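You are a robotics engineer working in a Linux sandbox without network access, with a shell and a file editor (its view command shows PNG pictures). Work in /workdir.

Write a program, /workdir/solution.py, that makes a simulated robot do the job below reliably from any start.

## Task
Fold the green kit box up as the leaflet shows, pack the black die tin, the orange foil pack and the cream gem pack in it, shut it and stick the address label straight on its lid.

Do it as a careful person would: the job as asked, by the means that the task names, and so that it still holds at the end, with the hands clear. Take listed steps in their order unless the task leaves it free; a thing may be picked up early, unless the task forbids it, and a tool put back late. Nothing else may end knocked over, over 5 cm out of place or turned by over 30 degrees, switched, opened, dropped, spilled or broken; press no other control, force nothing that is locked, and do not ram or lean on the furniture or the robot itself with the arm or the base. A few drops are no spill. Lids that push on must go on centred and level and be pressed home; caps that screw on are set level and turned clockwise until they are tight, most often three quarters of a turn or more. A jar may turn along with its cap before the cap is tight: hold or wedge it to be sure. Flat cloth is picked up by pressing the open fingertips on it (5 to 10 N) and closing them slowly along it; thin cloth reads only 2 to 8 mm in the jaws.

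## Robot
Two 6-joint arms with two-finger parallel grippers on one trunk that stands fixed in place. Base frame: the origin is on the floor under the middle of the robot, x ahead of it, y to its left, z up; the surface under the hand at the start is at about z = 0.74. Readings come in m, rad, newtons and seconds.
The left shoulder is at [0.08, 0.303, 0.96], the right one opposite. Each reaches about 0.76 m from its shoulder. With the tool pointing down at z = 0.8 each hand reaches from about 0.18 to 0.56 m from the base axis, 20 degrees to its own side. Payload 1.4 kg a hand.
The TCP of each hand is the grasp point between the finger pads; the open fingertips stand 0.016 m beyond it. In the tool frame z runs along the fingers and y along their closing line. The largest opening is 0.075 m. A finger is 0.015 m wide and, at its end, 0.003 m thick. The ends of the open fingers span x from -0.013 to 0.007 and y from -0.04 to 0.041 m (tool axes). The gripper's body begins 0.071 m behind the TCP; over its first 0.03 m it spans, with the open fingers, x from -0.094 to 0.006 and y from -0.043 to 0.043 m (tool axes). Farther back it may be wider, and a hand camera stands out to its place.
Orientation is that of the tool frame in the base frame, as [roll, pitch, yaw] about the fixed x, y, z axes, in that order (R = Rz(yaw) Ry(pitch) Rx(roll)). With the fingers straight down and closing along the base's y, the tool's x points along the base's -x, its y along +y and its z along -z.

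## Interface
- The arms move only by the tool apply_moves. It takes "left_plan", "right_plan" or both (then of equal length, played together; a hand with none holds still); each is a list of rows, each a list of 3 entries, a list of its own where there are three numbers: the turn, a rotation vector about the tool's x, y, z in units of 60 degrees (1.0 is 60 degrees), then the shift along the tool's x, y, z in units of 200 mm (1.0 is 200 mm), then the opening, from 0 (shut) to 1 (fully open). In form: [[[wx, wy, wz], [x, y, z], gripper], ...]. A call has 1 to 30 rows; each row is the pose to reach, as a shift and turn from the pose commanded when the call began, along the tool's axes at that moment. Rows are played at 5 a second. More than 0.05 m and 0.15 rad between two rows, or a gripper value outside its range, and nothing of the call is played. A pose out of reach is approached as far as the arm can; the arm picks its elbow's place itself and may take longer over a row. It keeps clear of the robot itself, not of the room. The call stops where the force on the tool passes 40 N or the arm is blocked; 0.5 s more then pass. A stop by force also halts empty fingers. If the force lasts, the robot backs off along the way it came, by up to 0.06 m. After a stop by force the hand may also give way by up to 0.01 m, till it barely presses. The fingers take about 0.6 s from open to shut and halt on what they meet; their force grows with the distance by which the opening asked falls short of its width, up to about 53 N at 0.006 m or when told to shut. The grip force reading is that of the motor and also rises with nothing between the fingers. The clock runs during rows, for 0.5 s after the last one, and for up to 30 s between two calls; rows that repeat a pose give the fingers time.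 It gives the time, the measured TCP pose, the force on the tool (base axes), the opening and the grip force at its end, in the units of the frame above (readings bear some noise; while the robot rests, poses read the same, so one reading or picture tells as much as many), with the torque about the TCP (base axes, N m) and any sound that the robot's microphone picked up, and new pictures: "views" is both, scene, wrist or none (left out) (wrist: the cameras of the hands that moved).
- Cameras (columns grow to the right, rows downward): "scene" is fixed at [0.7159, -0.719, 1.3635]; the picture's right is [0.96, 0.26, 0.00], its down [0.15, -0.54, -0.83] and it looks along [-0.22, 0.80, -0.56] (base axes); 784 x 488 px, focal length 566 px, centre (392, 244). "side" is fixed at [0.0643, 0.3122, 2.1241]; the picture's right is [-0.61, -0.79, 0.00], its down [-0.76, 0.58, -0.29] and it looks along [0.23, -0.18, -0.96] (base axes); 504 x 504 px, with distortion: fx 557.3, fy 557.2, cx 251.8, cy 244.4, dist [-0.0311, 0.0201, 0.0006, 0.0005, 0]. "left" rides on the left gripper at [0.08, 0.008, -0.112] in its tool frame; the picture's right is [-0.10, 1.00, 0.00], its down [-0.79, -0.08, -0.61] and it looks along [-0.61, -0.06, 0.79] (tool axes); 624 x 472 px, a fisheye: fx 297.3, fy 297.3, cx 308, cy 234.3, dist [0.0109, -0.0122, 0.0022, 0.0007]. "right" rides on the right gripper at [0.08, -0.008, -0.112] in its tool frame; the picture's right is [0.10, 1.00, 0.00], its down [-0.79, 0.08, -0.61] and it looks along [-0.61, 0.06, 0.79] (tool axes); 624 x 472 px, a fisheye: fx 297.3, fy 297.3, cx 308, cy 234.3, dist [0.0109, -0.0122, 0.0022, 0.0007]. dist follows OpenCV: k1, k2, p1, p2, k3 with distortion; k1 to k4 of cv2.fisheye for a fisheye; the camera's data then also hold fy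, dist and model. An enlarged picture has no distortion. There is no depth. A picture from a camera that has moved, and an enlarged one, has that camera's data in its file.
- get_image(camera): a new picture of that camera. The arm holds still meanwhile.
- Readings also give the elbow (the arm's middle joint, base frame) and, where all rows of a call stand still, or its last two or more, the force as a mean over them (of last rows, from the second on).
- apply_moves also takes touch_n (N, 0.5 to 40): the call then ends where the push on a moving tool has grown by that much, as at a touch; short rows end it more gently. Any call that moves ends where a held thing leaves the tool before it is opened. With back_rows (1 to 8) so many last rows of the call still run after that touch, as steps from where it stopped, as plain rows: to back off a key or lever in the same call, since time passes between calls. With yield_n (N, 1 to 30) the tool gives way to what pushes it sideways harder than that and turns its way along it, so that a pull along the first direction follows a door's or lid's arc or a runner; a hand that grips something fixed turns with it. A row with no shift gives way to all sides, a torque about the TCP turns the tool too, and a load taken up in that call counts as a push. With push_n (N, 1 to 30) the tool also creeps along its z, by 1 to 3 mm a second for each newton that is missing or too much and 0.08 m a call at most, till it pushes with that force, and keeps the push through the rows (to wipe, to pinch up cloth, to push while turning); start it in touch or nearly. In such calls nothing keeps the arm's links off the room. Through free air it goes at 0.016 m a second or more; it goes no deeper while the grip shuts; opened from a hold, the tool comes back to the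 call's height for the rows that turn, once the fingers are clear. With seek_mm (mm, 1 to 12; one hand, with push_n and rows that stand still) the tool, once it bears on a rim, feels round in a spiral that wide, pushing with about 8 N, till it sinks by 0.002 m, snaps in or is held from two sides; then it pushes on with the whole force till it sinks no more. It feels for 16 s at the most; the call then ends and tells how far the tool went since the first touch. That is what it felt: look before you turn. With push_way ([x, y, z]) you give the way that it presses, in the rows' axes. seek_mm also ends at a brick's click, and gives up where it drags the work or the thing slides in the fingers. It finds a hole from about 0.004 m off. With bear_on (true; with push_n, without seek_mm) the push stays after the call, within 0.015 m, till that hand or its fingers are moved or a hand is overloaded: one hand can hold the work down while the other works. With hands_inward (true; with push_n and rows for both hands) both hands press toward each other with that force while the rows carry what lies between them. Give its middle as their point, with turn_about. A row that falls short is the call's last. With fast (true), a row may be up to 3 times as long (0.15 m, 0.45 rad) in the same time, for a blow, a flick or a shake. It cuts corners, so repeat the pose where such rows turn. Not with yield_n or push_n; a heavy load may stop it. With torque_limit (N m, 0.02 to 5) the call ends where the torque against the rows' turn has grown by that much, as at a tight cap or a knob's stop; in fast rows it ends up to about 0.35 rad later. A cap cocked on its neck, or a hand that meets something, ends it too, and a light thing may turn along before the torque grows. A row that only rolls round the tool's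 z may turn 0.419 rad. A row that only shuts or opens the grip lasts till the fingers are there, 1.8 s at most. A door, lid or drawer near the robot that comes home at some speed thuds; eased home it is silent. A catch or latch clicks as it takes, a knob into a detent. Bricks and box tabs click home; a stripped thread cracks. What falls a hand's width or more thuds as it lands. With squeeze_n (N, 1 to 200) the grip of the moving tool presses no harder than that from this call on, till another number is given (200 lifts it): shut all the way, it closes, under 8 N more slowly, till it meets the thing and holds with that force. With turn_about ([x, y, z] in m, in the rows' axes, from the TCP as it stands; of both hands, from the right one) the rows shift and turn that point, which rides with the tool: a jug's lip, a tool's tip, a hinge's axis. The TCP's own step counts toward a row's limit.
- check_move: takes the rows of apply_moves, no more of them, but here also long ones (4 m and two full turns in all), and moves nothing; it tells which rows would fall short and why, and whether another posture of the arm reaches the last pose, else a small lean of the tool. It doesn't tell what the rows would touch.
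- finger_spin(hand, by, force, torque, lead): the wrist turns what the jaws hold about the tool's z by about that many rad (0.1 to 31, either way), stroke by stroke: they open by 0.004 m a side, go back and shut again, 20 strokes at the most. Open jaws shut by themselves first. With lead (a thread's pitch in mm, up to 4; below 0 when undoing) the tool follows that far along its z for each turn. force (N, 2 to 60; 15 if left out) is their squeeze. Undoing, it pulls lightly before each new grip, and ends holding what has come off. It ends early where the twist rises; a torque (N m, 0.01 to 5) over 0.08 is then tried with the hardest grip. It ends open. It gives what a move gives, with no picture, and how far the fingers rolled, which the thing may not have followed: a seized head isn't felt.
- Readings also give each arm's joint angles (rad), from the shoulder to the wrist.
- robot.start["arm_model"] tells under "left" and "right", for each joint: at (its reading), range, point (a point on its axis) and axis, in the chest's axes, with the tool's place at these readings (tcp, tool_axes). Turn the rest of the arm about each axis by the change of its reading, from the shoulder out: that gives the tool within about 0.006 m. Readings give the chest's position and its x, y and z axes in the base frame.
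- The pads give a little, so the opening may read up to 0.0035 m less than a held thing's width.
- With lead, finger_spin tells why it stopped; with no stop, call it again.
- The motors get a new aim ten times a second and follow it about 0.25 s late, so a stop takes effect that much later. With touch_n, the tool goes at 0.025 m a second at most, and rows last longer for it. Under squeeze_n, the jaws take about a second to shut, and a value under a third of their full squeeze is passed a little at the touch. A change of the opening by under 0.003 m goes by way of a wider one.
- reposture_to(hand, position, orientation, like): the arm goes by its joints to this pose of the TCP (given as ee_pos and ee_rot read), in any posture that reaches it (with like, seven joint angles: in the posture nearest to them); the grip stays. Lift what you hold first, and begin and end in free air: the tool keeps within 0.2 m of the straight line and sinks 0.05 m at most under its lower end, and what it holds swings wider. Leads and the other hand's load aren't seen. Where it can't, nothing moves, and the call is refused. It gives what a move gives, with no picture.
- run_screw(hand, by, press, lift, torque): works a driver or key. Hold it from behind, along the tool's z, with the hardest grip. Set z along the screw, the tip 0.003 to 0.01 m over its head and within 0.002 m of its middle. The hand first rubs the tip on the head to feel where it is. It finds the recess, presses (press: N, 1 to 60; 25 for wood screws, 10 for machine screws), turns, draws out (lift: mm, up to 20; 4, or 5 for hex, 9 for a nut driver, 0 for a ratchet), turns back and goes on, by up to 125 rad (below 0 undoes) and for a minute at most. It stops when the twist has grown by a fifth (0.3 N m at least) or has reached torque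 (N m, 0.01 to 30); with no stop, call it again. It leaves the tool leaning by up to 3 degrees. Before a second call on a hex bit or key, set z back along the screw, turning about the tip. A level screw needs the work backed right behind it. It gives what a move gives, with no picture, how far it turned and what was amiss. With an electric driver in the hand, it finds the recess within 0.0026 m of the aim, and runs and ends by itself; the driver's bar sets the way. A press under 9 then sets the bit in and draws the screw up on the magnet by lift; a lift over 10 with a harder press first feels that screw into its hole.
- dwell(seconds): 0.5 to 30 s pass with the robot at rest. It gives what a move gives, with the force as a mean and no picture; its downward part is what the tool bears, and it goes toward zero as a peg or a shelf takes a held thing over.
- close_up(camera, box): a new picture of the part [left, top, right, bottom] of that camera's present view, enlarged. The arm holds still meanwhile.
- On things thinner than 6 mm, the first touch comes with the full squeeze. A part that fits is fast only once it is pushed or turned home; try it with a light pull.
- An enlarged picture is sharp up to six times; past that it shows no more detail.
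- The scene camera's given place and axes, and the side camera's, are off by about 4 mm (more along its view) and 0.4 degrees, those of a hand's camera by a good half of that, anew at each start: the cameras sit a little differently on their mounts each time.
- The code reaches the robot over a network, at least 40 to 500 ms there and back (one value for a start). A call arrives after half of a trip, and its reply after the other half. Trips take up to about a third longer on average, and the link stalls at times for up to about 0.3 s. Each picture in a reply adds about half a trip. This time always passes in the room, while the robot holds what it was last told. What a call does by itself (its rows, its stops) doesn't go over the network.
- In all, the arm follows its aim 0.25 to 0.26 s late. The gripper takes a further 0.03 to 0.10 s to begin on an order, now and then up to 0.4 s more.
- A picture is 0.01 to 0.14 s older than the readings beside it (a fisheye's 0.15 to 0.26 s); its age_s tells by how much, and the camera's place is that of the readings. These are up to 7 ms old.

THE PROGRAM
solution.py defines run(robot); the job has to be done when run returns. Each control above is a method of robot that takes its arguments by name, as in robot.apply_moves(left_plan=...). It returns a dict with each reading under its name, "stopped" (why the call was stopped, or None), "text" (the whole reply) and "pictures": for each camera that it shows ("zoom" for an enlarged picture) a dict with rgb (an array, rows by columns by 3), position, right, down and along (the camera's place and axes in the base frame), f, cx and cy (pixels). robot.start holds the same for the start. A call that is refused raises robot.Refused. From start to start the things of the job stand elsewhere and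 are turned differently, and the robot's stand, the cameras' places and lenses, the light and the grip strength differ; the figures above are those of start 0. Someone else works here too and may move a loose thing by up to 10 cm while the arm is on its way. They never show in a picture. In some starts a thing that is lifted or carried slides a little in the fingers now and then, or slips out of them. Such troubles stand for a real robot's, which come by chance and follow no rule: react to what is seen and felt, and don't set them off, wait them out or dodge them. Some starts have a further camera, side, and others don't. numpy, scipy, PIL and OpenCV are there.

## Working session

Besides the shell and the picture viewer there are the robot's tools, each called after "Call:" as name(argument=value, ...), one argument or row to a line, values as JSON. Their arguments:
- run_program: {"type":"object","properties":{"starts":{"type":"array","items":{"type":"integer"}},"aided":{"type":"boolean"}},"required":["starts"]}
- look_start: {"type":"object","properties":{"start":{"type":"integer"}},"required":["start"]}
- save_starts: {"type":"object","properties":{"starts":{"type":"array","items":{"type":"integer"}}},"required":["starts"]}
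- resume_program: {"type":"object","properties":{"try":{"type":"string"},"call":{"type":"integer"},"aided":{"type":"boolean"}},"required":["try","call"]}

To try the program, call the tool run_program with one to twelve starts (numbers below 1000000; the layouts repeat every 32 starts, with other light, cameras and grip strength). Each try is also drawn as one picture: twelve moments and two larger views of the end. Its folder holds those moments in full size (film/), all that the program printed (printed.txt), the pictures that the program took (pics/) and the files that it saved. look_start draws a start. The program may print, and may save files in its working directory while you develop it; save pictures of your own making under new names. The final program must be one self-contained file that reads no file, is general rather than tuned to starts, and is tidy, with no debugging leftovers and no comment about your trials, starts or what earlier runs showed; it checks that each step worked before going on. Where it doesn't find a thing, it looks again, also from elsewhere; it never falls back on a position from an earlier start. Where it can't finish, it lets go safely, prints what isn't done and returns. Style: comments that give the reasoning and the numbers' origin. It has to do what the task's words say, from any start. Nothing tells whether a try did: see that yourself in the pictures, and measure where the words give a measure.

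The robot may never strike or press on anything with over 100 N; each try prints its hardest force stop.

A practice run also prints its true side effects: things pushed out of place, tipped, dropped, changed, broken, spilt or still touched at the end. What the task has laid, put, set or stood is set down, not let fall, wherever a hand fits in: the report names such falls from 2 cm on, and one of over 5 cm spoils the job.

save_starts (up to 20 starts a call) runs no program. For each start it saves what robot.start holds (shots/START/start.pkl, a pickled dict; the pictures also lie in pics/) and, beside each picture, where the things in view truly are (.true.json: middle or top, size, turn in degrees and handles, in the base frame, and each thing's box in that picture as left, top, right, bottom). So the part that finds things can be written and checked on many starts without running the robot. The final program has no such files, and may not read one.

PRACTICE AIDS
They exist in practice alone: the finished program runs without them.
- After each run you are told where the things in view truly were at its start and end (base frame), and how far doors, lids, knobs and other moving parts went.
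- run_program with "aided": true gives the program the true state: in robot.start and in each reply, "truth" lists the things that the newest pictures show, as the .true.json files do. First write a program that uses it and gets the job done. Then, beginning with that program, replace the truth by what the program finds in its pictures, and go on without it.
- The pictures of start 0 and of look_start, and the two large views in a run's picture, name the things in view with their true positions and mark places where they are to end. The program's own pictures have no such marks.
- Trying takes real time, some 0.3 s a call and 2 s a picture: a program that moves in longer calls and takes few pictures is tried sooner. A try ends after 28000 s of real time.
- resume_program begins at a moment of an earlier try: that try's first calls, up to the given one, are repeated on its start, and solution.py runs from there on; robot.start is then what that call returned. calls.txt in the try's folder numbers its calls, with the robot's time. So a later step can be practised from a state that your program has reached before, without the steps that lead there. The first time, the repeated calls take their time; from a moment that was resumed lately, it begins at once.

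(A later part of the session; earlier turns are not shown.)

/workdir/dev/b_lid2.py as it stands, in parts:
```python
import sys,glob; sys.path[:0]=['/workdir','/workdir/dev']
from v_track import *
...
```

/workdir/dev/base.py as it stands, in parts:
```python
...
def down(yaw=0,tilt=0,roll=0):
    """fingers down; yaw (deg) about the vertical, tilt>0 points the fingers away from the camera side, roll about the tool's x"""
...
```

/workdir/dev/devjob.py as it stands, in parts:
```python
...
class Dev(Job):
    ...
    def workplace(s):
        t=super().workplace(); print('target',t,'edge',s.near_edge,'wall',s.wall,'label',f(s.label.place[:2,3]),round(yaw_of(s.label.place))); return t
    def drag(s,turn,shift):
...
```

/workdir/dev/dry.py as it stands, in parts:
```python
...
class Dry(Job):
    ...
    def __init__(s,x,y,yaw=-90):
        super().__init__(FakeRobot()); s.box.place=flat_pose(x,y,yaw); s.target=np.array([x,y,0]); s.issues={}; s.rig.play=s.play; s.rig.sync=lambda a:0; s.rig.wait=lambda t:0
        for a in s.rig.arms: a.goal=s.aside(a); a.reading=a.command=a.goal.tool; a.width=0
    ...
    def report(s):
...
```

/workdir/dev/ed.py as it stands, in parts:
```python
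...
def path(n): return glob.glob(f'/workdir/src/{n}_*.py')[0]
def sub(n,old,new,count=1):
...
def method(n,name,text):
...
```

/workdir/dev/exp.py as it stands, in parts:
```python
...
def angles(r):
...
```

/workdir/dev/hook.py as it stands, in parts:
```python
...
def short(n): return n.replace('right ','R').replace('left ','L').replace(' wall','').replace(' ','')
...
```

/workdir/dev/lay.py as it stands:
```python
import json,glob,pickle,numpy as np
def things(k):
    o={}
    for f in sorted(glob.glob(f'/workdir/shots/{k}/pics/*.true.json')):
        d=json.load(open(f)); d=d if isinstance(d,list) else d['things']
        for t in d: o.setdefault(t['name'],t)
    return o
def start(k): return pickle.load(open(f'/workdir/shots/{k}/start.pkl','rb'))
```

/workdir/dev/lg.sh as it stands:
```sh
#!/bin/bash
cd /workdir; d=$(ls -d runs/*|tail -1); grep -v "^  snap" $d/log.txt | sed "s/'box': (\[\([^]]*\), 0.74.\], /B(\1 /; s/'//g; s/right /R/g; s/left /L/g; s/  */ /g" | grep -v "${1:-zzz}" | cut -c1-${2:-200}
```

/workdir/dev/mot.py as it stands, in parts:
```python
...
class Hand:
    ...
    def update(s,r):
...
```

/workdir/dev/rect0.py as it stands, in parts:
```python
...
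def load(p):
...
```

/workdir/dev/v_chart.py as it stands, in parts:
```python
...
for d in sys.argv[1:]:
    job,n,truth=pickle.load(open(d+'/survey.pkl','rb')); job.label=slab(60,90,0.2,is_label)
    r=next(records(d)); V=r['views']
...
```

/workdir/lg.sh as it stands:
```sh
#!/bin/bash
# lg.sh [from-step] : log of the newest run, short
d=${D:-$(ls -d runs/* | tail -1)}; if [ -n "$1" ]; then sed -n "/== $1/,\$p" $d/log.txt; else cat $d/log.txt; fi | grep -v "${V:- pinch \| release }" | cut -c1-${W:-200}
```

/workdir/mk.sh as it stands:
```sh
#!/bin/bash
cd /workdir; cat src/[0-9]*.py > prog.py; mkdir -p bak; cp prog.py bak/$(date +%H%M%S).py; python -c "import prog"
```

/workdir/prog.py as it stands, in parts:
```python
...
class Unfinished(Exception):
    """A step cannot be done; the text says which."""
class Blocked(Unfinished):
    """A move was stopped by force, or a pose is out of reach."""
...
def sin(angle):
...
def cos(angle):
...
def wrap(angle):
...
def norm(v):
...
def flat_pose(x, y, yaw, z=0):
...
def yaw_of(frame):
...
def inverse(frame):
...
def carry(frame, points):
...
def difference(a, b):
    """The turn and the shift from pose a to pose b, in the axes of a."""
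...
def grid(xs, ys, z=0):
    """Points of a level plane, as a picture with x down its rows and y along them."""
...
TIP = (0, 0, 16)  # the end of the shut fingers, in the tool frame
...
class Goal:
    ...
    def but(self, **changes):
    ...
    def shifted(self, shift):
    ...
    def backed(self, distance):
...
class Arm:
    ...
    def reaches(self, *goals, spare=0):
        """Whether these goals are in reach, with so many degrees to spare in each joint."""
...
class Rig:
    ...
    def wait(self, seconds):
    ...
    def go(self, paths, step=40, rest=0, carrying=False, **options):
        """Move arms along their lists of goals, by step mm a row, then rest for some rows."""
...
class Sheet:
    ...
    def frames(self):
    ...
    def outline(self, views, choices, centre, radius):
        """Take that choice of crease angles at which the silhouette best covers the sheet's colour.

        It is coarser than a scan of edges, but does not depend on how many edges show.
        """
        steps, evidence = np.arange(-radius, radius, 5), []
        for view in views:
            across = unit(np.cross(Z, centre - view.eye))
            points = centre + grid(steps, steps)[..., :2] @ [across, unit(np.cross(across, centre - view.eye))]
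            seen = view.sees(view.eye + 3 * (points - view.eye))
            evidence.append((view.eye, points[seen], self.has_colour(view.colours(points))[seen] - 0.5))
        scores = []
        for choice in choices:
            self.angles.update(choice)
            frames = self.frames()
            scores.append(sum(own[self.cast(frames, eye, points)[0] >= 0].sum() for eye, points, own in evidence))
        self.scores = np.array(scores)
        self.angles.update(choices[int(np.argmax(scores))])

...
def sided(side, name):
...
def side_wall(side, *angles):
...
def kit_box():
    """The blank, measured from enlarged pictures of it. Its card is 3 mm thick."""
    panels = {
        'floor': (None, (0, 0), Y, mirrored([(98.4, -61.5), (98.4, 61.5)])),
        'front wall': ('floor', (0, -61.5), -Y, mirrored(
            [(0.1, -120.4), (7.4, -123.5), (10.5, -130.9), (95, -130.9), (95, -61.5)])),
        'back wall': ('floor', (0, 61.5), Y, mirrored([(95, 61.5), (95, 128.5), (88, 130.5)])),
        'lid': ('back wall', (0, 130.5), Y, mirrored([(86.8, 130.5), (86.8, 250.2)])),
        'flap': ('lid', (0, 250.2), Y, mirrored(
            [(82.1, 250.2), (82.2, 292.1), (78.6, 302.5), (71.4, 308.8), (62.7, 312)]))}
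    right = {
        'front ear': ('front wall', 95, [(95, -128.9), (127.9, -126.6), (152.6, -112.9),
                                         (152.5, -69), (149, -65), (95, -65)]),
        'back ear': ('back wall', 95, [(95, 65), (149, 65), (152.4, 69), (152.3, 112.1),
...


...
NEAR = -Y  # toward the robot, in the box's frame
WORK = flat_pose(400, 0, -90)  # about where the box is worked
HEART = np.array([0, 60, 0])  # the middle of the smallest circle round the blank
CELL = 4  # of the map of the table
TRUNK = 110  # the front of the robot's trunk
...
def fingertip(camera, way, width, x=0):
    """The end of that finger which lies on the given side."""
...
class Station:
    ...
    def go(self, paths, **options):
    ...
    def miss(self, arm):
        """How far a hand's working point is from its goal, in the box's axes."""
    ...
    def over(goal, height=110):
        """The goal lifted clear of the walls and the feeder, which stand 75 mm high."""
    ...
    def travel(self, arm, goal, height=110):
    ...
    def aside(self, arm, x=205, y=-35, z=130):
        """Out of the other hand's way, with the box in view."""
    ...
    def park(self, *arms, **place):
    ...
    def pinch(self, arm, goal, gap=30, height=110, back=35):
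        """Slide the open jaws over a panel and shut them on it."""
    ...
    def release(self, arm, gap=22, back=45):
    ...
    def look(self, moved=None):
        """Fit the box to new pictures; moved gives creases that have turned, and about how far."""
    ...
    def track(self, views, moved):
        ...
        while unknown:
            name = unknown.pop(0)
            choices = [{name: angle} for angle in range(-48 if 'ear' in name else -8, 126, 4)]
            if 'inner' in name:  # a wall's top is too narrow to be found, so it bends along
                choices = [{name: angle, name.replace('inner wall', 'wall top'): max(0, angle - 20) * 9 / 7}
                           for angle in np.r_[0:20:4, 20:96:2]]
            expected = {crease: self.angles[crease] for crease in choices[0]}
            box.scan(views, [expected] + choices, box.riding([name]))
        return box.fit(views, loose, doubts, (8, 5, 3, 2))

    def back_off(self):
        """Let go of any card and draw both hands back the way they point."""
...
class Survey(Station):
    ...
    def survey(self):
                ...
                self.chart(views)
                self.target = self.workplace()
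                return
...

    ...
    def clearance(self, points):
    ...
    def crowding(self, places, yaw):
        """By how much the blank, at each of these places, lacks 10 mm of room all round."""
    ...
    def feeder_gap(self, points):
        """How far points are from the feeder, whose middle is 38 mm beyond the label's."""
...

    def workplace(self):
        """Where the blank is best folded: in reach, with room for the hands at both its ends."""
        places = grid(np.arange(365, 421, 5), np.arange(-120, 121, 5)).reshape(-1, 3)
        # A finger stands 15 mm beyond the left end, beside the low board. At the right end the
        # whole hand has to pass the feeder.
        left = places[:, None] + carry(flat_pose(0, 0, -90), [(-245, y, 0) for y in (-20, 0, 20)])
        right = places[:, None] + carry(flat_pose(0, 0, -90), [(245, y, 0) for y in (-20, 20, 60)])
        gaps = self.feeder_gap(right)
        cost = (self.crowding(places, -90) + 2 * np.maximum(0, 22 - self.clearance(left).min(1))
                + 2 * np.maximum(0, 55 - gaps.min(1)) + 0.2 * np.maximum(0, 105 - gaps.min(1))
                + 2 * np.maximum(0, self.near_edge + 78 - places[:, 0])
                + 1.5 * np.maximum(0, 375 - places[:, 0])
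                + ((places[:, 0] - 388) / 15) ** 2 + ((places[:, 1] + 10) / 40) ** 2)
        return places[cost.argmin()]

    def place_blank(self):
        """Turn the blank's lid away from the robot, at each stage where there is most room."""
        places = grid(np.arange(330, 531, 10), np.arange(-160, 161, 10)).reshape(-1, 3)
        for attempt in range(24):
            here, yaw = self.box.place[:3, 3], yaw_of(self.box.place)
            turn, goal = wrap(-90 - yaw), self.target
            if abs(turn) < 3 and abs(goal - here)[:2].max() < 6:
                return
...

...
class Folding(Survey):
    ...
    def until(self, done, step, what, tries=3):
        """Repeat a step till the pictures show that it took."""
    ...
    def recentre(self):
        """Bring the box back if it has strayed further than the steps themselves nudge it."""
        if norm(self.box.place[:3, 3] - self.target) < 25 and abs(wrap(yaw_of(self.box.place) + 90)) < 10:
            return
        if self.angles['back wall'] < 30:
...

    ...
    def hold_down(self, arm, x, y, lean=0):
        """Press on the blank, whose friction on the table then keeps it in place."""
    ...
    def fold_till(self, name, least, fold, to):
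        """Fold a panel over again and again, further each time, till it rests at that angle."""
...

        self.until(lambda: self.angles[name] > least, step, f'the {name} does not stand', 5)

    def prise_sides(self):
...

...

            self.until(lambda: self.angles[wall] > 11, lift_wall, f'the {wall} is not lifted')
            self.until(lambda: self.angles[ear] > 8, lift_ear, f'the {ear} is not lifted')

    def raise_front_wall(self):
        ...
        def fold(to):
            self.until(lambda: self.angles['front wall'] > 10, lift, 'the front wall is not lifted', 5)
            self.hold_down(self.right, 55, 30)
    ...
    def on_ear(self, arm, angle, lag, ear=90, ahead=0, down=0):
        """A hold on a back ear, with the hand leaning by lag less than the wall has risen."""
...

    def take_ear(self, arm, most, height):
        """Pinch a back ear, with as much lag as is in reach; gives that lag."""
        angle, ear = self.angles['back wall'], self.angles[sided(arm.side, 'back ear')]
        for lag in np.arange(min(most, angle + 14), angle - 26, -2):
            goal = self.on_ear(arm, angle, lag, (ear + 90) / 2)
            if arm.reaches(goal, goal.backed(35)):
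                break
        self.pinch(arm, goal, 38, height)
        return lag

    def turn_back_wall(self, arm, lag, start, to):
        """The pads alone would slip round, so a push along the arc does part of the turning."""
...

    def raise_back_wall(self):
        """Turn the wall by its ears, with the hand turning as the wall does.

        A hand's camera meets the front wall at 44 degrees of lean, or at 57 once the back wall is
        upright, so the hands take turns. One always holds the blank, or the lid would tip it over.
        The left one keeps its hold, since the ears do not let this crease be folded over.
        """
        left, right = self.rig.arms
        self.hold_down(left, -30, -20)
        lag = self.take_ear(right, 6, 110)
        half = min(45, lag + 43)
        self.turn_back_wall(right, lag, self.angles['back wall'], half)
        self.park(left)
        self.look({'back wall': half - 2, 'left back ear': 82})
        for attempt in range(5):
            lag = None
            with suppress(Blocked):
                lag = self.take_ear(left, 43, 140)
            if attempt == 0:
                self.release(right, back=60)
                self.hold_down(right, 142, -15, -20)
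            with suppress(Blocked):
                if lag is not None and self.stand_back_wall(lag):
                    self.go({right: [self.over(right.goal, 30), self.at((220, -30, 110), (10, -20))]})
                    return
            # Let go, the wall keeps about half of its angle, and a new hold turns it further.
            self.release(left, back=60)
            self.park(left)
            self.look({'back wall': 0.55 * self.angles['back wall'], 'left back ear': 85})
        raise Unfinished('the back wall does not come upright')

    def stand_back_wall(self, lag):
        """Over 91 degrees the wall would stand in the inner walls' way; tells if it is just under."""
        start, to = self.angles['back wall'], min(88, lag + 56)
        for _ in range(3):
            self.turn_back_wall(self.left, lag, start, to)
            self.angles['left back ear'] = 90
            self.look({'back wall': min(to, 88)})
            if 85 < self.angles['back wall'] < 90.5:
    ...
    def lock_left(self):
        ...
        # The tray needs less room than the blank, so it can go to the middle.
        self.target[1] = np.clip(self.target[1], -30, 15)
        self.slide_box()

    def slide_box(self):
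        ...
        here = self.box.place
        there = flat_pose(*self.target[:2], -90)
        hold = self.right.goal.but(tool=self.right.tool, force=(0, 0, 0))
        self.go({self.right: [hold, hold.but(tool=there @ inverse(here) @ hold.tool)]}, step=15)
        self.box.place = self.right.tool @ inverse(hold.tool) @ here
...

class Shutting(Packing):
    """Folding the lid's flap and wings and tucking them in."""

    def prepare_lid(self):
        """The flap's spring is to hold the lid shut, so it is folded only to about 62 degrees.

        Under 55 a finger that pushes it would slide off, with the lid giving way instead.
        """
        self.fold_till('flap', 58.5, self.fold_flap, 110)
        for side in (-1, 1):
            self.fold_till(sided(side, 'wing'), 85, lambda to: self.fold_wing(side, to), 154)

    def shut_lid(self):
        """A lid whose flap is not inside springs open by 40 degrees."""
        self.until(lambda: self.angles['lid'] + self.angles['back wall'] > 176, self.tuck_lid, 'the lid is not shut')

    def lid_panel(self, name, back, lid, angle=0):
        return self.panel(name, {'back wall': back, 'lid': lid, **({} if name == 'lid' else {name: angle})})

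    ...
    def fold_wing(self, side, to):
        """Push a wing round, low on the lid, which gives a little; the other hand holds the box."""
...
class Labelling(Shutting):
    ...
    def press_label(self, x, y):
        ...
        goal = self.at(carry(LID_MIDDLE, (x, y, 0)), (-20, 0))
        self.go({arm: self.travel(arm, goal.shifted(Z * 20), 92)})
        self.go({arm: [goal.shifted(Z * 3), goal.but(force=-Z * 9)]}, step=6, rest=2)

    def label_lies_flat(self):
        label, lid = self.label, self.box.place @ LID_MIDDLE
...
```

View /tmp/a.png

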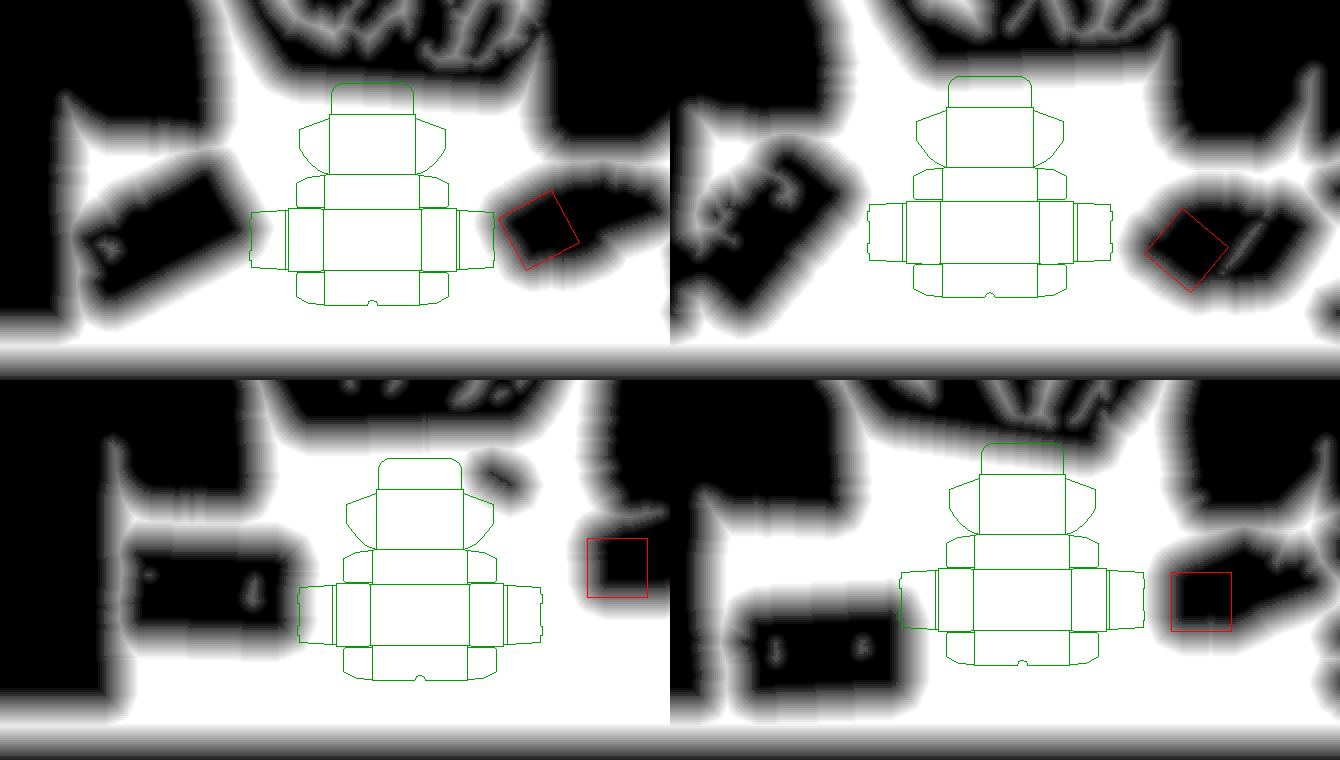

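```bash
cd /workdir; cat > /tmp/e2.py <<'E'
import sys; sys.path[:0]=['/workdir/dev']
from ed import *
sub(3,"        self.scores = np.array(scores)\n","")
sub(4,"HEART = np.array([0, 60, 0])  # the middle of the smallest circle round the blank\n","")
sub(4,'''            name = unknown.pop(0)
''','''            name = unknown.pop(0)
            if name == 'lid':  # a shut lid shows hardly any edges
                box.outline(views, [{'lid': lid, 'flap': flap} for lid in range(0, 97, 8) for flap in range(0, 106, 15)],
                            carry(box.frames()[box.names.index('lid')], Y * 130.5), 190)
                doubts.update(lid=3, flap=5)
                unknown = [name for name in unknown if name != 'flap']
                continue
''')
method(4,'workplace','''
    def workplace(self):
        """Where the blank is best folded: in reach, with room for the hands at both its ends."""
        places, yaws = grid(np.arange(365, 421, 5), np.arange(-120, 121, 5)).reshape(-1, 3), range(-112, -67, 2)

        def cost(yaw):
            def spots(*points):
                return places[:, None] + carry(flat_pose(0, 0, yaw), [(*point, 0) for point in points])

            # A finger stands 15 mm beyond the left end, beside the low board. At the right end the
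            # whole hand has to pass the feeder. Wherever a finger presses, there must be table.
            room = self.clearance(spots((-245, -20), (-245, 0), (-245, 20))).min(1)
            gap = self.feeder_gap(spots(*RIGHT_END)).min(1)
            nearest = spots((0, -78), (-250, -10), (250, -10))[..., 0].min(1)
            lacks = np.maximum(0, [22 - room, 55 - gap, 105 - gap, self.near_edge - nearest, 375 - places[:, 0]])
            return (self.crowding(places, yaw) + (2, 2, 0.2, 2, 1.5) @ lacks + 1.2 * abs(yaw + 90)
                    + ((places[:, 0] - 388) / 15) ** 2 + ((places[:, 1] + 10) / 40) ** 2)

        turn, place = divmod(np.argmin([cost(yaw) for yaw in yaws]), len(places))
        return flat_pose(*places[place, :2], yaws[turn])
''')
sub(4,"LYING = ","RIGHT_END = [(245, -20), (245, 20), (245, 60)]  # where the hand passes the blank's end\nLYING = ")
sub(4,"turn, goal = wrap(-90 - yaw), self.target\n","turn, goal = wrap(yaw_of(self.target) - yaw), self.target[:3, 3]\n")
sub(5,'''        if norm(self.box.place[:3, 3] - self.target) < 25 and abs(wrap(yaw_of(self.box.place) + 90)) < 10:
''','''        off = difference(self.target, self.box.place)
        if norm(off[3:]) < 25 and norm(off[:3]) < 10:
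''')
sub(5,"[(245, y, 0) for y in (-20, 20, 60)]","[(*spot, 0) for spot in RIGHT_END]")
sub(5,"        self.target[1] = np.clip(self.target[1], -30, 15)\n","        self.target = flat_pose(self.target[0, 3], np.clip(self.target[1, 3], -30, 15), -90)\n")
sub(5,"        there = flat_pose(*self.target[:2], -90)\n","")
sub(5,"tool=there @ inverse(here)","tool=self.target @ inverse(here)")
method(5,'take_ear','''
    def take_ear(self, arm, most, height):
        """Pinch a back ear, with as much lag as is in reach; gives that lag."""
        angle, ear = self.angles['back wall'], self.angles[sided(arm.side, 'back ear')]
        for lag in min(most, angle + 14) - np.arange(0, 36, 2):
            goal = self.on_ear(arm, angle, lag, (ear + 90) / 2)
            if arm.reaches(goal, goal.backed(35)):
                break
        self.pinch(arm, goal, 38, height)
        return lag
''')
method(5,'raise_back_wall','''
    def raise_back_wall(self):
        """Turn the wall by its ears, with the hand turning as the wall does.

        A hand's camera meets the front wall at 44 degrees of lean, or at 57 once the back wall is
        upright, so the hands take turns. One always holds the blank, or the lid would tip it over.
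        The left one keeps its hold, since the ears do not let this crease be folded over.
        """
        left, right = self.rig.arms
        for _ in range(5):
            low, lag = self.angles['back wall'] < 30, None
            with suppress(Blocked):
                if low:
                    self.start_back_wall()
                lag = self.take_ear(left, 43, 140)
            with suppress(Blocked):
                if low:
                    self.release(right, back=60)
                    self.hold_down(right, 142, -15, -20)
                if lag is not None and self.stand_back_wall(lag):
                    self.go({right: [self.over(right.goal, 30), self.at((220, -30, 110), (10, -20))]})
                    return
            # Let go, the wall keeps under half of its angle, and a new hold turns it further.
            self.release(left, back=60)
            self.park(left)
            self.look({'back wall': 0.45 * self.angles['back wall'], 'left back ear': 85})
        raise Unfinished('the back wall does not come upright')

    def start_back_wall(self):
        """The right hand takes the wall half way, where the left one can get a hold that goes all the way."""
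        start = self.angles['back wall']
        self.hold_down(self.left, -30, -20)
        lag = self.take_ear(self.right, start + 6, 110)
        half = min(45, lag + 43)
        self.turn_back_wall(self.right, lag, start, half)
        self.park(self.left)
        self.look({'back wall': half - 2, 'left back ear': 82})
''')
method(7,'prepare_lid','''
    def prepare_lid(self):
        """The flap's spring is to hold the lid shut, so it is folded only to about 62 degrees.

        Under 55 a finger that pushes it would slide off, with the lid giving way instead.
        """
        self.fold_till('flap', 57.5, self.fold_flap, 106)
        for side in (-1, 1):
            self.fold_till(sided(side, 'wing'), 85, lambda to: self.fold_wing(side, to), 154)
''')
method(7,'shut_lid','''
    def shut_lid(self):
        """A lid whose flap is not inside springs back to 60 degrees or less."""
        self.until(lambda: self.angles['lid'] > 80, self.tuck_lid, 'the lid is not shut', 4)
        self.angles.update({'back wall': BACK, 'lid': 180 - BACK, 'flap': 84})
''')
method(7,'tuck_lid','''
    def tuck_lid(self):
        """Lower the lid, and push its flap in behind the front wall on the way."""
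        rest = np.clip(self.angles['flap'], 35, 70)
        self.lower_lid(rest)
        along = self.hold_side_wall()
        try:
            self.push_flap(rest, along)
            for part in ((80, 88), (94, 98)):
                self.go({self.left: [self.over_lid(along, lid) for lid in part]})
            self.rig.wait(5)
        finally:
            free = self.left.goal.but(force=(0, 0, 0))
            self.go({self.left: [free.shifted(Z * 5), free.shifted(Z * 70)]})
        self.angles['back wall'] = BACK
        self.rest({'lid': 96})

    def lower_lid(self, rest):
        """The back of the right fingers draws the lid's upper edge toward the robot and down.

        They slope by about 45 degrees, so that the box neither slides nor tips.
        """
        def at(lid, push=1, clear=0):
            lean, force = np.interp(lid, (0, 57), (32, 20)), np.interp(lid, (0, 57), (3, 2))
            ahead = NEAR * cos(lean + 13) - Z * sin(lean + 13)  # their taper adds 13 degrees
            edge = carry(self.lid_panel('lid', BACK, lid), (58, 250.2, 0))
            contact = (6, 6 * fingertip(X, NEAR, 0)[1], TIP[2] - 25)
            return self.at(edge - ahead * clear, (52, -lean), X, 0, contact, ahead * force * push)

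        arm, start = self.right, min(self.angles['lid'] + self.angles['back wall'] - BACK, 55)
        self.go({arm: self.travel(arm, at(start, 0, 18), 245)})
        self.go({arm: [at(start, 0)] + [at(lid) for lid in np.linspace(start, 57, 8)[1:]]}, step=20)
        self.look({'lid': 59})
        if self.angles['lid'] < 44:
            self.go({arm: [self.over(arm.goal, 245)]})
            raise Blocked('the lid has not come down')

    def over_lid(self, along, lid, force=26, z=0):
        """The left hand's outer fingertip is on the side wall, its inner one on the lid at this angle."""
        slope, gap = 180 - BACK - lid, 74
        rise = 57.7 * sin(slope) / cos(slope) + 1.5 / cos(slope) - 1.9  # of the lid, 58 mm from its crease
        return self.at((along, 16, 72 + z), (-np.degrees(np.arcsin(rise / gap)), -8), NEAR, gap,
                       fingertip(NEAR, -X, gap, 2), -Z * force)

    def hold_side_wall(self):
        """The box slides at 3 N, so the left hand presses on it; gives the x at which it does.

        The same hand keeps the lid from springing up, and at last rolls it down.
        """
        arm, along = self.left, -93

        def at(force=0, z=0):
            return self.over_lid(along, 57, force, z)

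        self.go({arm: self.travel(arm, at(z=20), 150)})
        for _ in range(3):  # the wall's top is 7 mm wide, and a push in free air would swing the tip off it
            self.go({arm: [at(z=3), at(z=-2)]}, step=6, rest=1)
            self.go({arm: [at(10), at(18), at(26)]})
            off = self.miss(arm)
            if off[2] > -8:
                return along
            self.go({arm: [at(z=20)]})
            along += 3 if off[0] < -6 else -3
        self.go({arm: [at(z=70)]})
        raise Blocked('the left hand finds no hold on the side wall')

    def push_flap(self, rest, along, to=110, force=5.2):
        """Bend the flap till it clears the front wall, from 98 degrees on, and lower it behind that."""
        def at(lid, angle, force=0, clear=3, radius=43, x=-35):
            flap = self.lid_panel('flap', BACK, lid, angle)
            return self.at(carry(flap, (x, 250.2 + radius, -clear)), (52, -15), X, force=flap[:3, 2] * force)

        def lag():
            return self.miss(holder)[1] - self.miss(arm)[1]

        arm, holder = self.right, self.left
        self.go({arm: [arm.goal.but(force=(0, 0, 0)).shifted(Z * 35), at(55, rest, 0, 30, 16, 30), at(55, rest, 0, 26)]})
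        self.go({arm: [at(55, angle, force * (angle - rest) / (to - rest)) for angle in np.linspace(rest, to, 7)]},
                step=15, rest=1)
        for _ in range(2):
            if lag() > 4:
                force += min(lag(), 7) / 3.5
                self.go({arm: [at(56, to, force)]}, rest=1)
        bent = lag() > -9  # a finger that has slid off the flap swings far ahead
        if bent:
            self.go({arm: [at(62, to, force), at(67, to, force), at(71, to - 3, force - 0.5)],
                     holder: [self.over_lid(along, lid) for lid in (64, 70, 75)]})
        self.go({arm: [at(70, 100, 0, 20), at(66, 100, 0, 30).shifted(Z * 20), self.aside(arm, 200, -80, 140)]})
        self.look({'lid': 70})
        if self.angles['flap'] < 75:  # it lies on the wall; pressing on would spoil both creases
            raise Blocked('the flap has missed the box')
''')
sub(7,"\nclass Shutting","\nBACK = 84.4  # the back wall's angle, as the locked side walls hold it\n\n\nclass Shutting")
E
python3 /tmp/e2.py; ./mk.sh; grep -n "target" src/6_pack.py src/8_label.py; for d in 098_start5 098_start33 098_start11 098_start39 099_start12; do echo $d; D=runs/$d W=150 ./lg.sh prepare_lid | grep tuck_lid | head -12 | tail -8; done
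```

```text
098_start5
  . 415 tuck_lid L (-93,16,72) e(-1.4,-2.8,-3) r1 F(-1,2,21) w73.1
  . 416 tuck_lid R (-35,-71,166) e(0.5,-1.9,0.8) r0 F(2,-1,2) w0.0
  . 417 tuck_lid R (-35,-42,109) e(0.3,15,6) r4 F(2,-2,3) w0.0
  . 418 tuck_lid R (-35,-51,78) e(-3.5,20,13) r6 F(0,0,4) w0.0 L (-93,16,72) e(0.2,-1.7,-1.9) r1 F(-1,0,22) w73.8
  . 419 tuck_lid R (200,-80,140) e(0.4,-0.6,-0.4) r1 F(1,-3,-0) w0.0
  . 424 tuck_lid L (-93,16,142) e(-0.8,0.8,-5.3) r0 F(0,-0,-2) w74.5
  . 430 tuck_lid R (30,-26,182) e(-2,-1.6,0.9) r0 F(1,1,2) w0.0
  . 431 tuck_lid R (30,-44,141) e(1.2,-0.1,-0.4) r1 F(1,0,3) w0.0
098_start33
  . 562 tuck_lid L (-93,16,72) e(-2.3,-1.9,-3.2) r1 F(-2,-0,22) w72.8
  . 563 tuck_lid R (-35,-71,165) e(-0.9,-0.9,2.2) r0 F(2,-3,-0) w0.0
  . 564 tuck_lid R (-35,-42,109) e(0.6,15,7.4) r4 F(2,-3,4) w0.0
  . 565 tuck_lid R (-35,-51,78) e(-2.5,20,13) r5 F(1,-1,3) w0.0 L (-93,16,72) e(-0.9,-1.8,-2) r0 F(-0,1,24) w73.2
  . 566 tuck_lid R (200,-80,140) e(0.7,1.8,0.2) r0 F(-1,2,0) w0.0
  . 571 tuck_lid L (-93,16,142) e(-0.3,-1.9,-3.6) r0 F(0,-1,-3) w74.0
  . 577 tuck_lid R (30,-28,179) e(0.7,0.2,0.7) r0 F(-1,-0,2) w0.0
  . 578 tuck_lid R (30,-44,136) e(1.5,1.4,0.2) r1 F(1,1,2) w0.0
098_start11
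  . 470 tuck_lid L (-93,16,72) e(-3.3,-2.3,-4.1) r1 F(0,-1,24) w72.8
  . 471 tuck_lid R (-35,-71,164) e(0.7,-0.8,-0.2) r0 F(2,-3,-1) w0.0
  . 472 tuck_lid R (-35,-42,109) e(1.7,3.7,0.2) r1 F(2,-5,2) w0.0
  . 473 tuck_lid R (-35,-51,78) e(2.7,-1.8,-2.4) r1 F(0,-4,2) w0.0 L (-93,16,72) e(0.1,-1.7,-2.8) r1 F(-2,0,22) w73.8
  . 474 tuck_lid R (200,-80,140) e(-0.7,0.3,0.1) r0 F(1,-4,-0) w0.0
  . 479 tuck_lid L (-93,16,72) e(0.6,-0.5,-2.7) r1 F(-2,-0,23) w73.8
  . 480 tuck_lid L (-93,16,72) e(1.8,-0.6,-2.4) r1 F(-1,-0,23) w74.1
  . 482 tuck_lid L (-93,16,142) e(-1.1,1,-2.1) r0 F(0,-0,-3) w74.1
098_start39
  . 448 tuck_lid L (-93,16,72) e(-3.1,-1.9,-3.3) r1 F(-1,-1,24) w73.0
  . 449 tuck_lid R (-35,-71,165) e(0.7,-2.2,0.6) r0 F(4,-2,-1) w0.0
  . 450 tuck_lid R (-35,-42,109) e(-0.5,-6,0.7) r2 F(3,-6,5) w0.0
  . 451 tuck_lid R (-35,-43,107) e(0,-5.1,0.6) r2 F(3,-9,5) w0.0
  . 452 tuck_lid R (-35,-51,78) e(3.9,-1.7,-2.3) r1 F(3,-5,5) w0.0 L (-93,16,72) e(0.5,0.2,-2.2) r0 F(-1,-1,23) w73.7
  . 453 tuck_lid R (200,-80,140) e(-1.3,-0.7,0.3) r1 F(-1,0,-0) w0.0
  . 458 tuck_lid L (-93,16,72) e(2.2,4.9,-1.7) r1 F(-2,1,21) w74.1
  . 459 tuck_lid L (-93,16,72) e(3,4.9,-2.1) r2 F(-2,-0,23) w74.5
099_start12
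  . 435 tuck_lid L (-93,16,72) e(-3.9,6.8,-8) r4 F(-1,-2,15) w74.5
  . 436 tuck_lid R (-35,-73,154) e(4.2,-0.5,-1.2) r0 F(-1,1,1) w0.0
  . 437 tuck_lid R (-35,-42,109) e(5.8,11,-0.3) r3 F(2,-4,1) w0.0
  . 438 tuck_lid R (-35,-51,78) e(7.2,15,3) r4 F(2,-0,4) w0.0 L (-93,16,72) e(3.7,13,-7.8) r3 F(-2,-1,9) w73.9
  . 439 tuck_lid R (200,-80,140) e(-0.6,-0.2,0.1) r1 F(1,-4,-1) w0.0
  . 444 tuck_lid L (-93,16,72) e(1.1,3.5,-13) r1 F(-2,-2,7) w73.7
  . 445 tuck_lid L (-93,16,72) e(7.2,5.9,-13) r3 F(-5,-4,8) w73.7
  . 447 tuck_lid L (-93,16,142) e(-2,-2.9,-4.6) r1 F(-2,-7,-2) w73.5
```

```bash
cd /workdir; cat > /tmp/e3.py <<'E'
import sys; sys.path[:0]=['/workdir/dev']
from ed import *
sub(7,"lag() > -9 ","lag() > -11 ")
method(5,'until','''
    def until(self, name, least, step, tries=3):
        """Repeat a step till the pictures show this crease bent by more than so much."""
        for _ in range(tries):
            if self.angles[name] > least:
                return
            try:
                self.recentre()
                step()
            except Blocked:
                self.back_off()
                self.look({crease: angle for crease, angle in self.angles.items()
                           if crease == name or 'ear' in crease and self.box.panels[crease][0] == name})
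        if self.angles[name] <= least:
            raise Unfinished(f'the {name} stays at {self.angles[name]:.0f} degrees and needs over {least}')
''')
sub(5,"self.until(lambda: self.angles[name] > least, step, f'the {name} does not stand', 5)","self.until(name, least, step, 5)")
sub(5,"self.until(lambda: self.angles[wall] > 11, lift_wall, f'the {wall} is not lifted')","self.until(wall, 11, lift_wall)")
sub(5,"self.until(lambda: self.angles[ear] > 8, lift_ear, f'the {ear} is not lifted')","self.until(ear, 8, lift_ear)")
sub(5,"self.until(lambda: self.angles['front wall'] > 10, lift, 'the front wall is not lifted', 5)","self.until('front wall', 10, lift, 5)")
sub(7,"self.until(lambda: self.angles['lid'] > 80, self.tuck_lid, 'the lid is not shut', 4)","self.until('lid', 80, self.tuck_lid, 4)")
sub(8,'''        self.go({arm: self.travel(arm, goal.shifted(Z * 20), 92)})
        self.go({arm: [goal.shifted(Z * 3), goal.but(force=-Z * 9)]}, step=6, rest=2)
''','''        self.go({arm: self.travel(arm, goal.shifted(Z * 20), 92)})
        with suppress(Blocked):  # a stop by force has pressed it too
            self.go({arm: [goal.shifted(Z * 3), goal.but(force=-Z * 9)]}, step=6, rest=2)
''')
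E
python3 /tmp/e3.py; ./mk.sh
sed -i 's/s.target=np.array(\[x,y,0\])/s.target=flat_pose(x,y,yaw)/' dev/dry.py
sed -i "s/print('target',t,'edge'/print('target',f([*t[:2,3],yaw_of(t)]),'edge'/" dev/devjob.py
cat > /tmp/t.py <<'E'
import sys,glob; sys.path[:0]=['/workdir','/workdir/dev']
from dry import *
for d in sorted(glob.glob('runs/09[89]*')):
    job,n,truth=pickle.load(open(d+'/survey.pkl','rb')); t=job.workplace()
    print(d[5:],job.target[:2],t[:2,3],round(yaw_of(t)),job.feeder_gap(carry(t,[(*p,0) for p in RIGHT_END])).round(),job.clearance(carry(t,[(-245,y,0) for y in(-20,0,20)])).round())
def tray(j,**k):
    j.angles.update({'front wall':88,'back wall':84.4,'flap':62,'lid':0,**{sided(s,n):90 for s in(1,-1) for n in('front ear','back ear','wing')},**side_wall(1,90,85,95),**side_wall(-1,90,85,95)},**k)
for xy in((365,-30),(390,0),(420,15),(420,-30)):
    j=Dry(*xy); tray(j); j.lower_lid(62); j.hold_side_wall(); j.angles['flap']=100; j.push_flap(62,-93); print(xy,j.report())
# clearance while lowering
j=Dry(390,0); tray(j); G=[]; j.go=lambda p,**k:G.append(p[j.right]); j.lower_lid(62)
for g,lid in zip([G[0][-1]]+G[1],[0]+list(np.linspace(0,57,8))):
  for fl in (56,):
    j.angles.update(lid=lid,flap=fl); j.right.reading=g.tool; j.right.width=0
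    print(round(lid),carry(inverse(j.box.place)@g.tool,TIP),{f'{a}/{short(b)}':round(v,1) for (a,b),v in clearance(j.right,j.box).items() if v<12})
E
python3 /tmp/t.py; python3 dev/dry.py prise_sides,raise_front_wall,turn_in_ears,lock_right,lock_left 385,25,-90 385,25,-108 375,25,-108 385,0,-74
```

```text
098_start11 [380.  -5.] [380.  -5.] -90 [72. 75. 86.] [22. 24. 33.]
098_start12 [390.  60.] [390.  60.] -90 [115. 104. 103.] [37. 46. 53.]
098_start14 [380.  65.] [380.  65.] -90 [100.  85.  71.] [28. 27. 23.]
098_start15 [415.  20.] [415.  20.] -90 [128.  99.  79.] [36. 42. 46.]
098_start16 [395. 120.] [395. 120.] -90 [ 67.  89. 115.] [97. 82. 70.]
098_start17 [380.  80.] [380.  80.] -90 [96. 82. 69.] [28. 27. 22.]
098_start19 [390. -10.] [390. -10.] -90 [124. 123. 131.] [42. 38. 38.]
098_start33 [390. 120.] [390. 120.] -90 [109. 103. 103.] [63. 57. 53.]
098_start39 [380.  95.] [380.  95.] -90 [68. 59. 72.] [66. 47. 28.]
098_start41 [420.  55.] [420.  60.] -94 [61. 58. 55.] [24. 43. 62.]
098_start42 [385. 100.] [385. 100.] -90 [128. 115. 104.] [77. 68. 59.]
098_start5 [385.  20.] [385.  20.] -90 [128. 112. 108.] [27. 23. 25.]
099_start12 [390.  60.] [390.  60.] -90 [115. 104. 103.] [37. 45. 53.]
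099_start13 [375. 100.] [375. 100.] -90 [118. 107. 103.] [34. 28. 23.]
099_start16 [395. 120.] [395. 120.] -90 [ 67.  89. 115.] [95. 82. 73.]
099_start18 [380.  15.] [375.  60.] -74 [ 56.  78. 110.] [86. 66. 46.]
099_start3 [375. -20.] [375. -20.] -90 [66. 63. 63.] [23. 27. 34.]
099_start32 [385.  90.] [385.  90.] -90 [140. 117. 104.] [61. 57. 51.]
099_start33 [390. 120.] [390. 120.] -90 [109. 103. 103.] [63. 59. 55.]
099_start34 [375. -60.] [375. -60.] -90 [123.  98.  72.] [64. 48. 31.]
099_start36 [380. -65.] [380. -65.] -90 [128. 117. 107.] [70. 51. 32.]
099_start38 [390. -10.] [390. -10.] -90 [109. 122. 136.] [64. 53. 44.]
099_start5 [385.  20.] [385.  20.] -90 [128. 112. 108.] [28. 23. 23.]
099_start8 [390. -80.] [390. -80.] -90 [106.  92.  91.] [25. 27. 27.]
(365, -30) push_flap:11 gap 7; push_flap:19 gap -7
(390, 0) push_flap:11 gap 7; push_flap:19 gap -7
(420, 15) push_flap:11 gap 7; push_flap:19 gap -7
(420, -30) push_flap:11 gap 7; push_flap:19 gap -7
0 [ 34.6 104.9 196. ] {'finger/flap': np.float64(6.5)}
0 [ 34.6  92.1 183.3] {'tip/lid': np.float64(1.1), 'tip/flap': np.float64(0.0), 'finger/lid': np.float64(3.2), 'finger/flap': np.float64(0.0)}
8 [ 34.6  75.  183.6] {'tip/lid': np.float64(1.1), 'tip/flap': np.float64(0.0), 'finger/lid': np.float64(4.0), 'finger/flap': np.float64(0.0)}
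16 [ 34.6  57.9 181.6] {'tip/lid': np.float64(1.0), 'tip/flap': np.float64(0.1), 'finger/lid': np.float64(5.0), 'finger/flap': np.float64(0.6)}
24 [ 34.6  41.2 177.1] {'tip/lid': np.float64(1.0), 'tip/flap': np.float64(0.4), 'finger/lid': np.float64(5.0), 'finger/flap': np.float64(1.4)}
33 [ 34.6  25.2 170.4] {'tip/lid': np.float64(0.1), 'tip/flap': np.float64(0.6), 'finger/lid': np.float64(5.0), 'finger/flap': np.float64(2.1)}
41 [ 34.6  10.4 161.6] {'tip/lid': np.float64(0.0), 'tip/flap': np.float64(0.9), 'finger/lid': np.float64(5.8), 'finger/flap': np.float64(2.7)}
49 [ 34.6  -3.2 150.7] {'tip/lid': np.float64(0.0), 'tip/flap': np.float64(1.0), 'finger/lid': np.float64(5.4), 'finger/flap': np.float64(3.2)}
57 [ 34.6 -15.1 138.1] {'tip/lid': np.float64(0.0), 'tip/flap': np.float64(1.0), 'finger/lid': np.float64(5.7), 'finger/flap': np.float64(3.6)}
385,25,-90 => take_ear:7 lean l 4; squeeze_wall:19 shelf r 163,shelf l 163; lock_wall:15 shelf r 163,shelf l 163
385,25,-108 => fold:7 lean l 3; turn_front_ear:15 lean l 3,shelf r 121; turn_front_ear:16 shelf r 128; turn_front_ear:17 shelf r 122; turn_front_ear:19 shelf r 126; fold_over:20 lean l 12; fold_over:21 lean l 9; fold_over:22 lean l 7; fold_over:28 lean l 6; turn_back_ear:6 lean l 7; take_ear:7 lean l 4; hold_down:5 shelf r 160; hold_down:6 shelf r 160; raise_back_wall:19 shelf r 139; lift_wall:13 shelf r 139; lift_wall:14 shelf r 146; lift_wall:15 shelf r 149; squeeze_wall:19 shelf r 137; lock_wall:15 shelf r 118; hold_front:6 shelf r 163
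375,25,-108 => turn_front_ear:15 shelf r 111; turn_front_ear:16 shelf r 118; turn_front_ear:17 shelf r 112; turn_front_ear:19 shelf r 116; fold_over:20 lean l 9; fold_over:21 lean l 6; fold_over:22 lean l 4; fold_over:28 lean l 3; turn_back_ear:6 lean l 4; take_ear:7 lean l 4; hold_down:5 shelf r 150; hold_down:6 shelf r 150; raise_back_wall:19 shelf r 129; lift_wall:13 shelf r 129; lift_wall:14 shelf r 136; lift_wall:15 shelf r 139; roll_wall:2 shelf r 164; squeeze_wall:19 shelf r 127; lock_wall:15 shelf r 108; hold_front:6 shelf r 153
385,0,-74 => turn_front_ear:15 shelf l 125; turn_front_ear:16 shelf l 131; turn_front_ear:17 shelf l 130; turn_front_ear:19 shelf l 134; fold_over:20 lean r 9; fold_over:21 lean r 6; fold_over:22 lean r 4; fold_over:28 lean r 5; turn_back_ear:6 lean r 6; take_ear:7 lean r 3; lock_right:7 shelf l 119; lift_wall:13 shelf l 159; lift_wall:14 shelf l 159; lift_wall:15 shelf l 154; squeeze_wall:19 shelf l 139; lock_wall:15 shelf l 123
```

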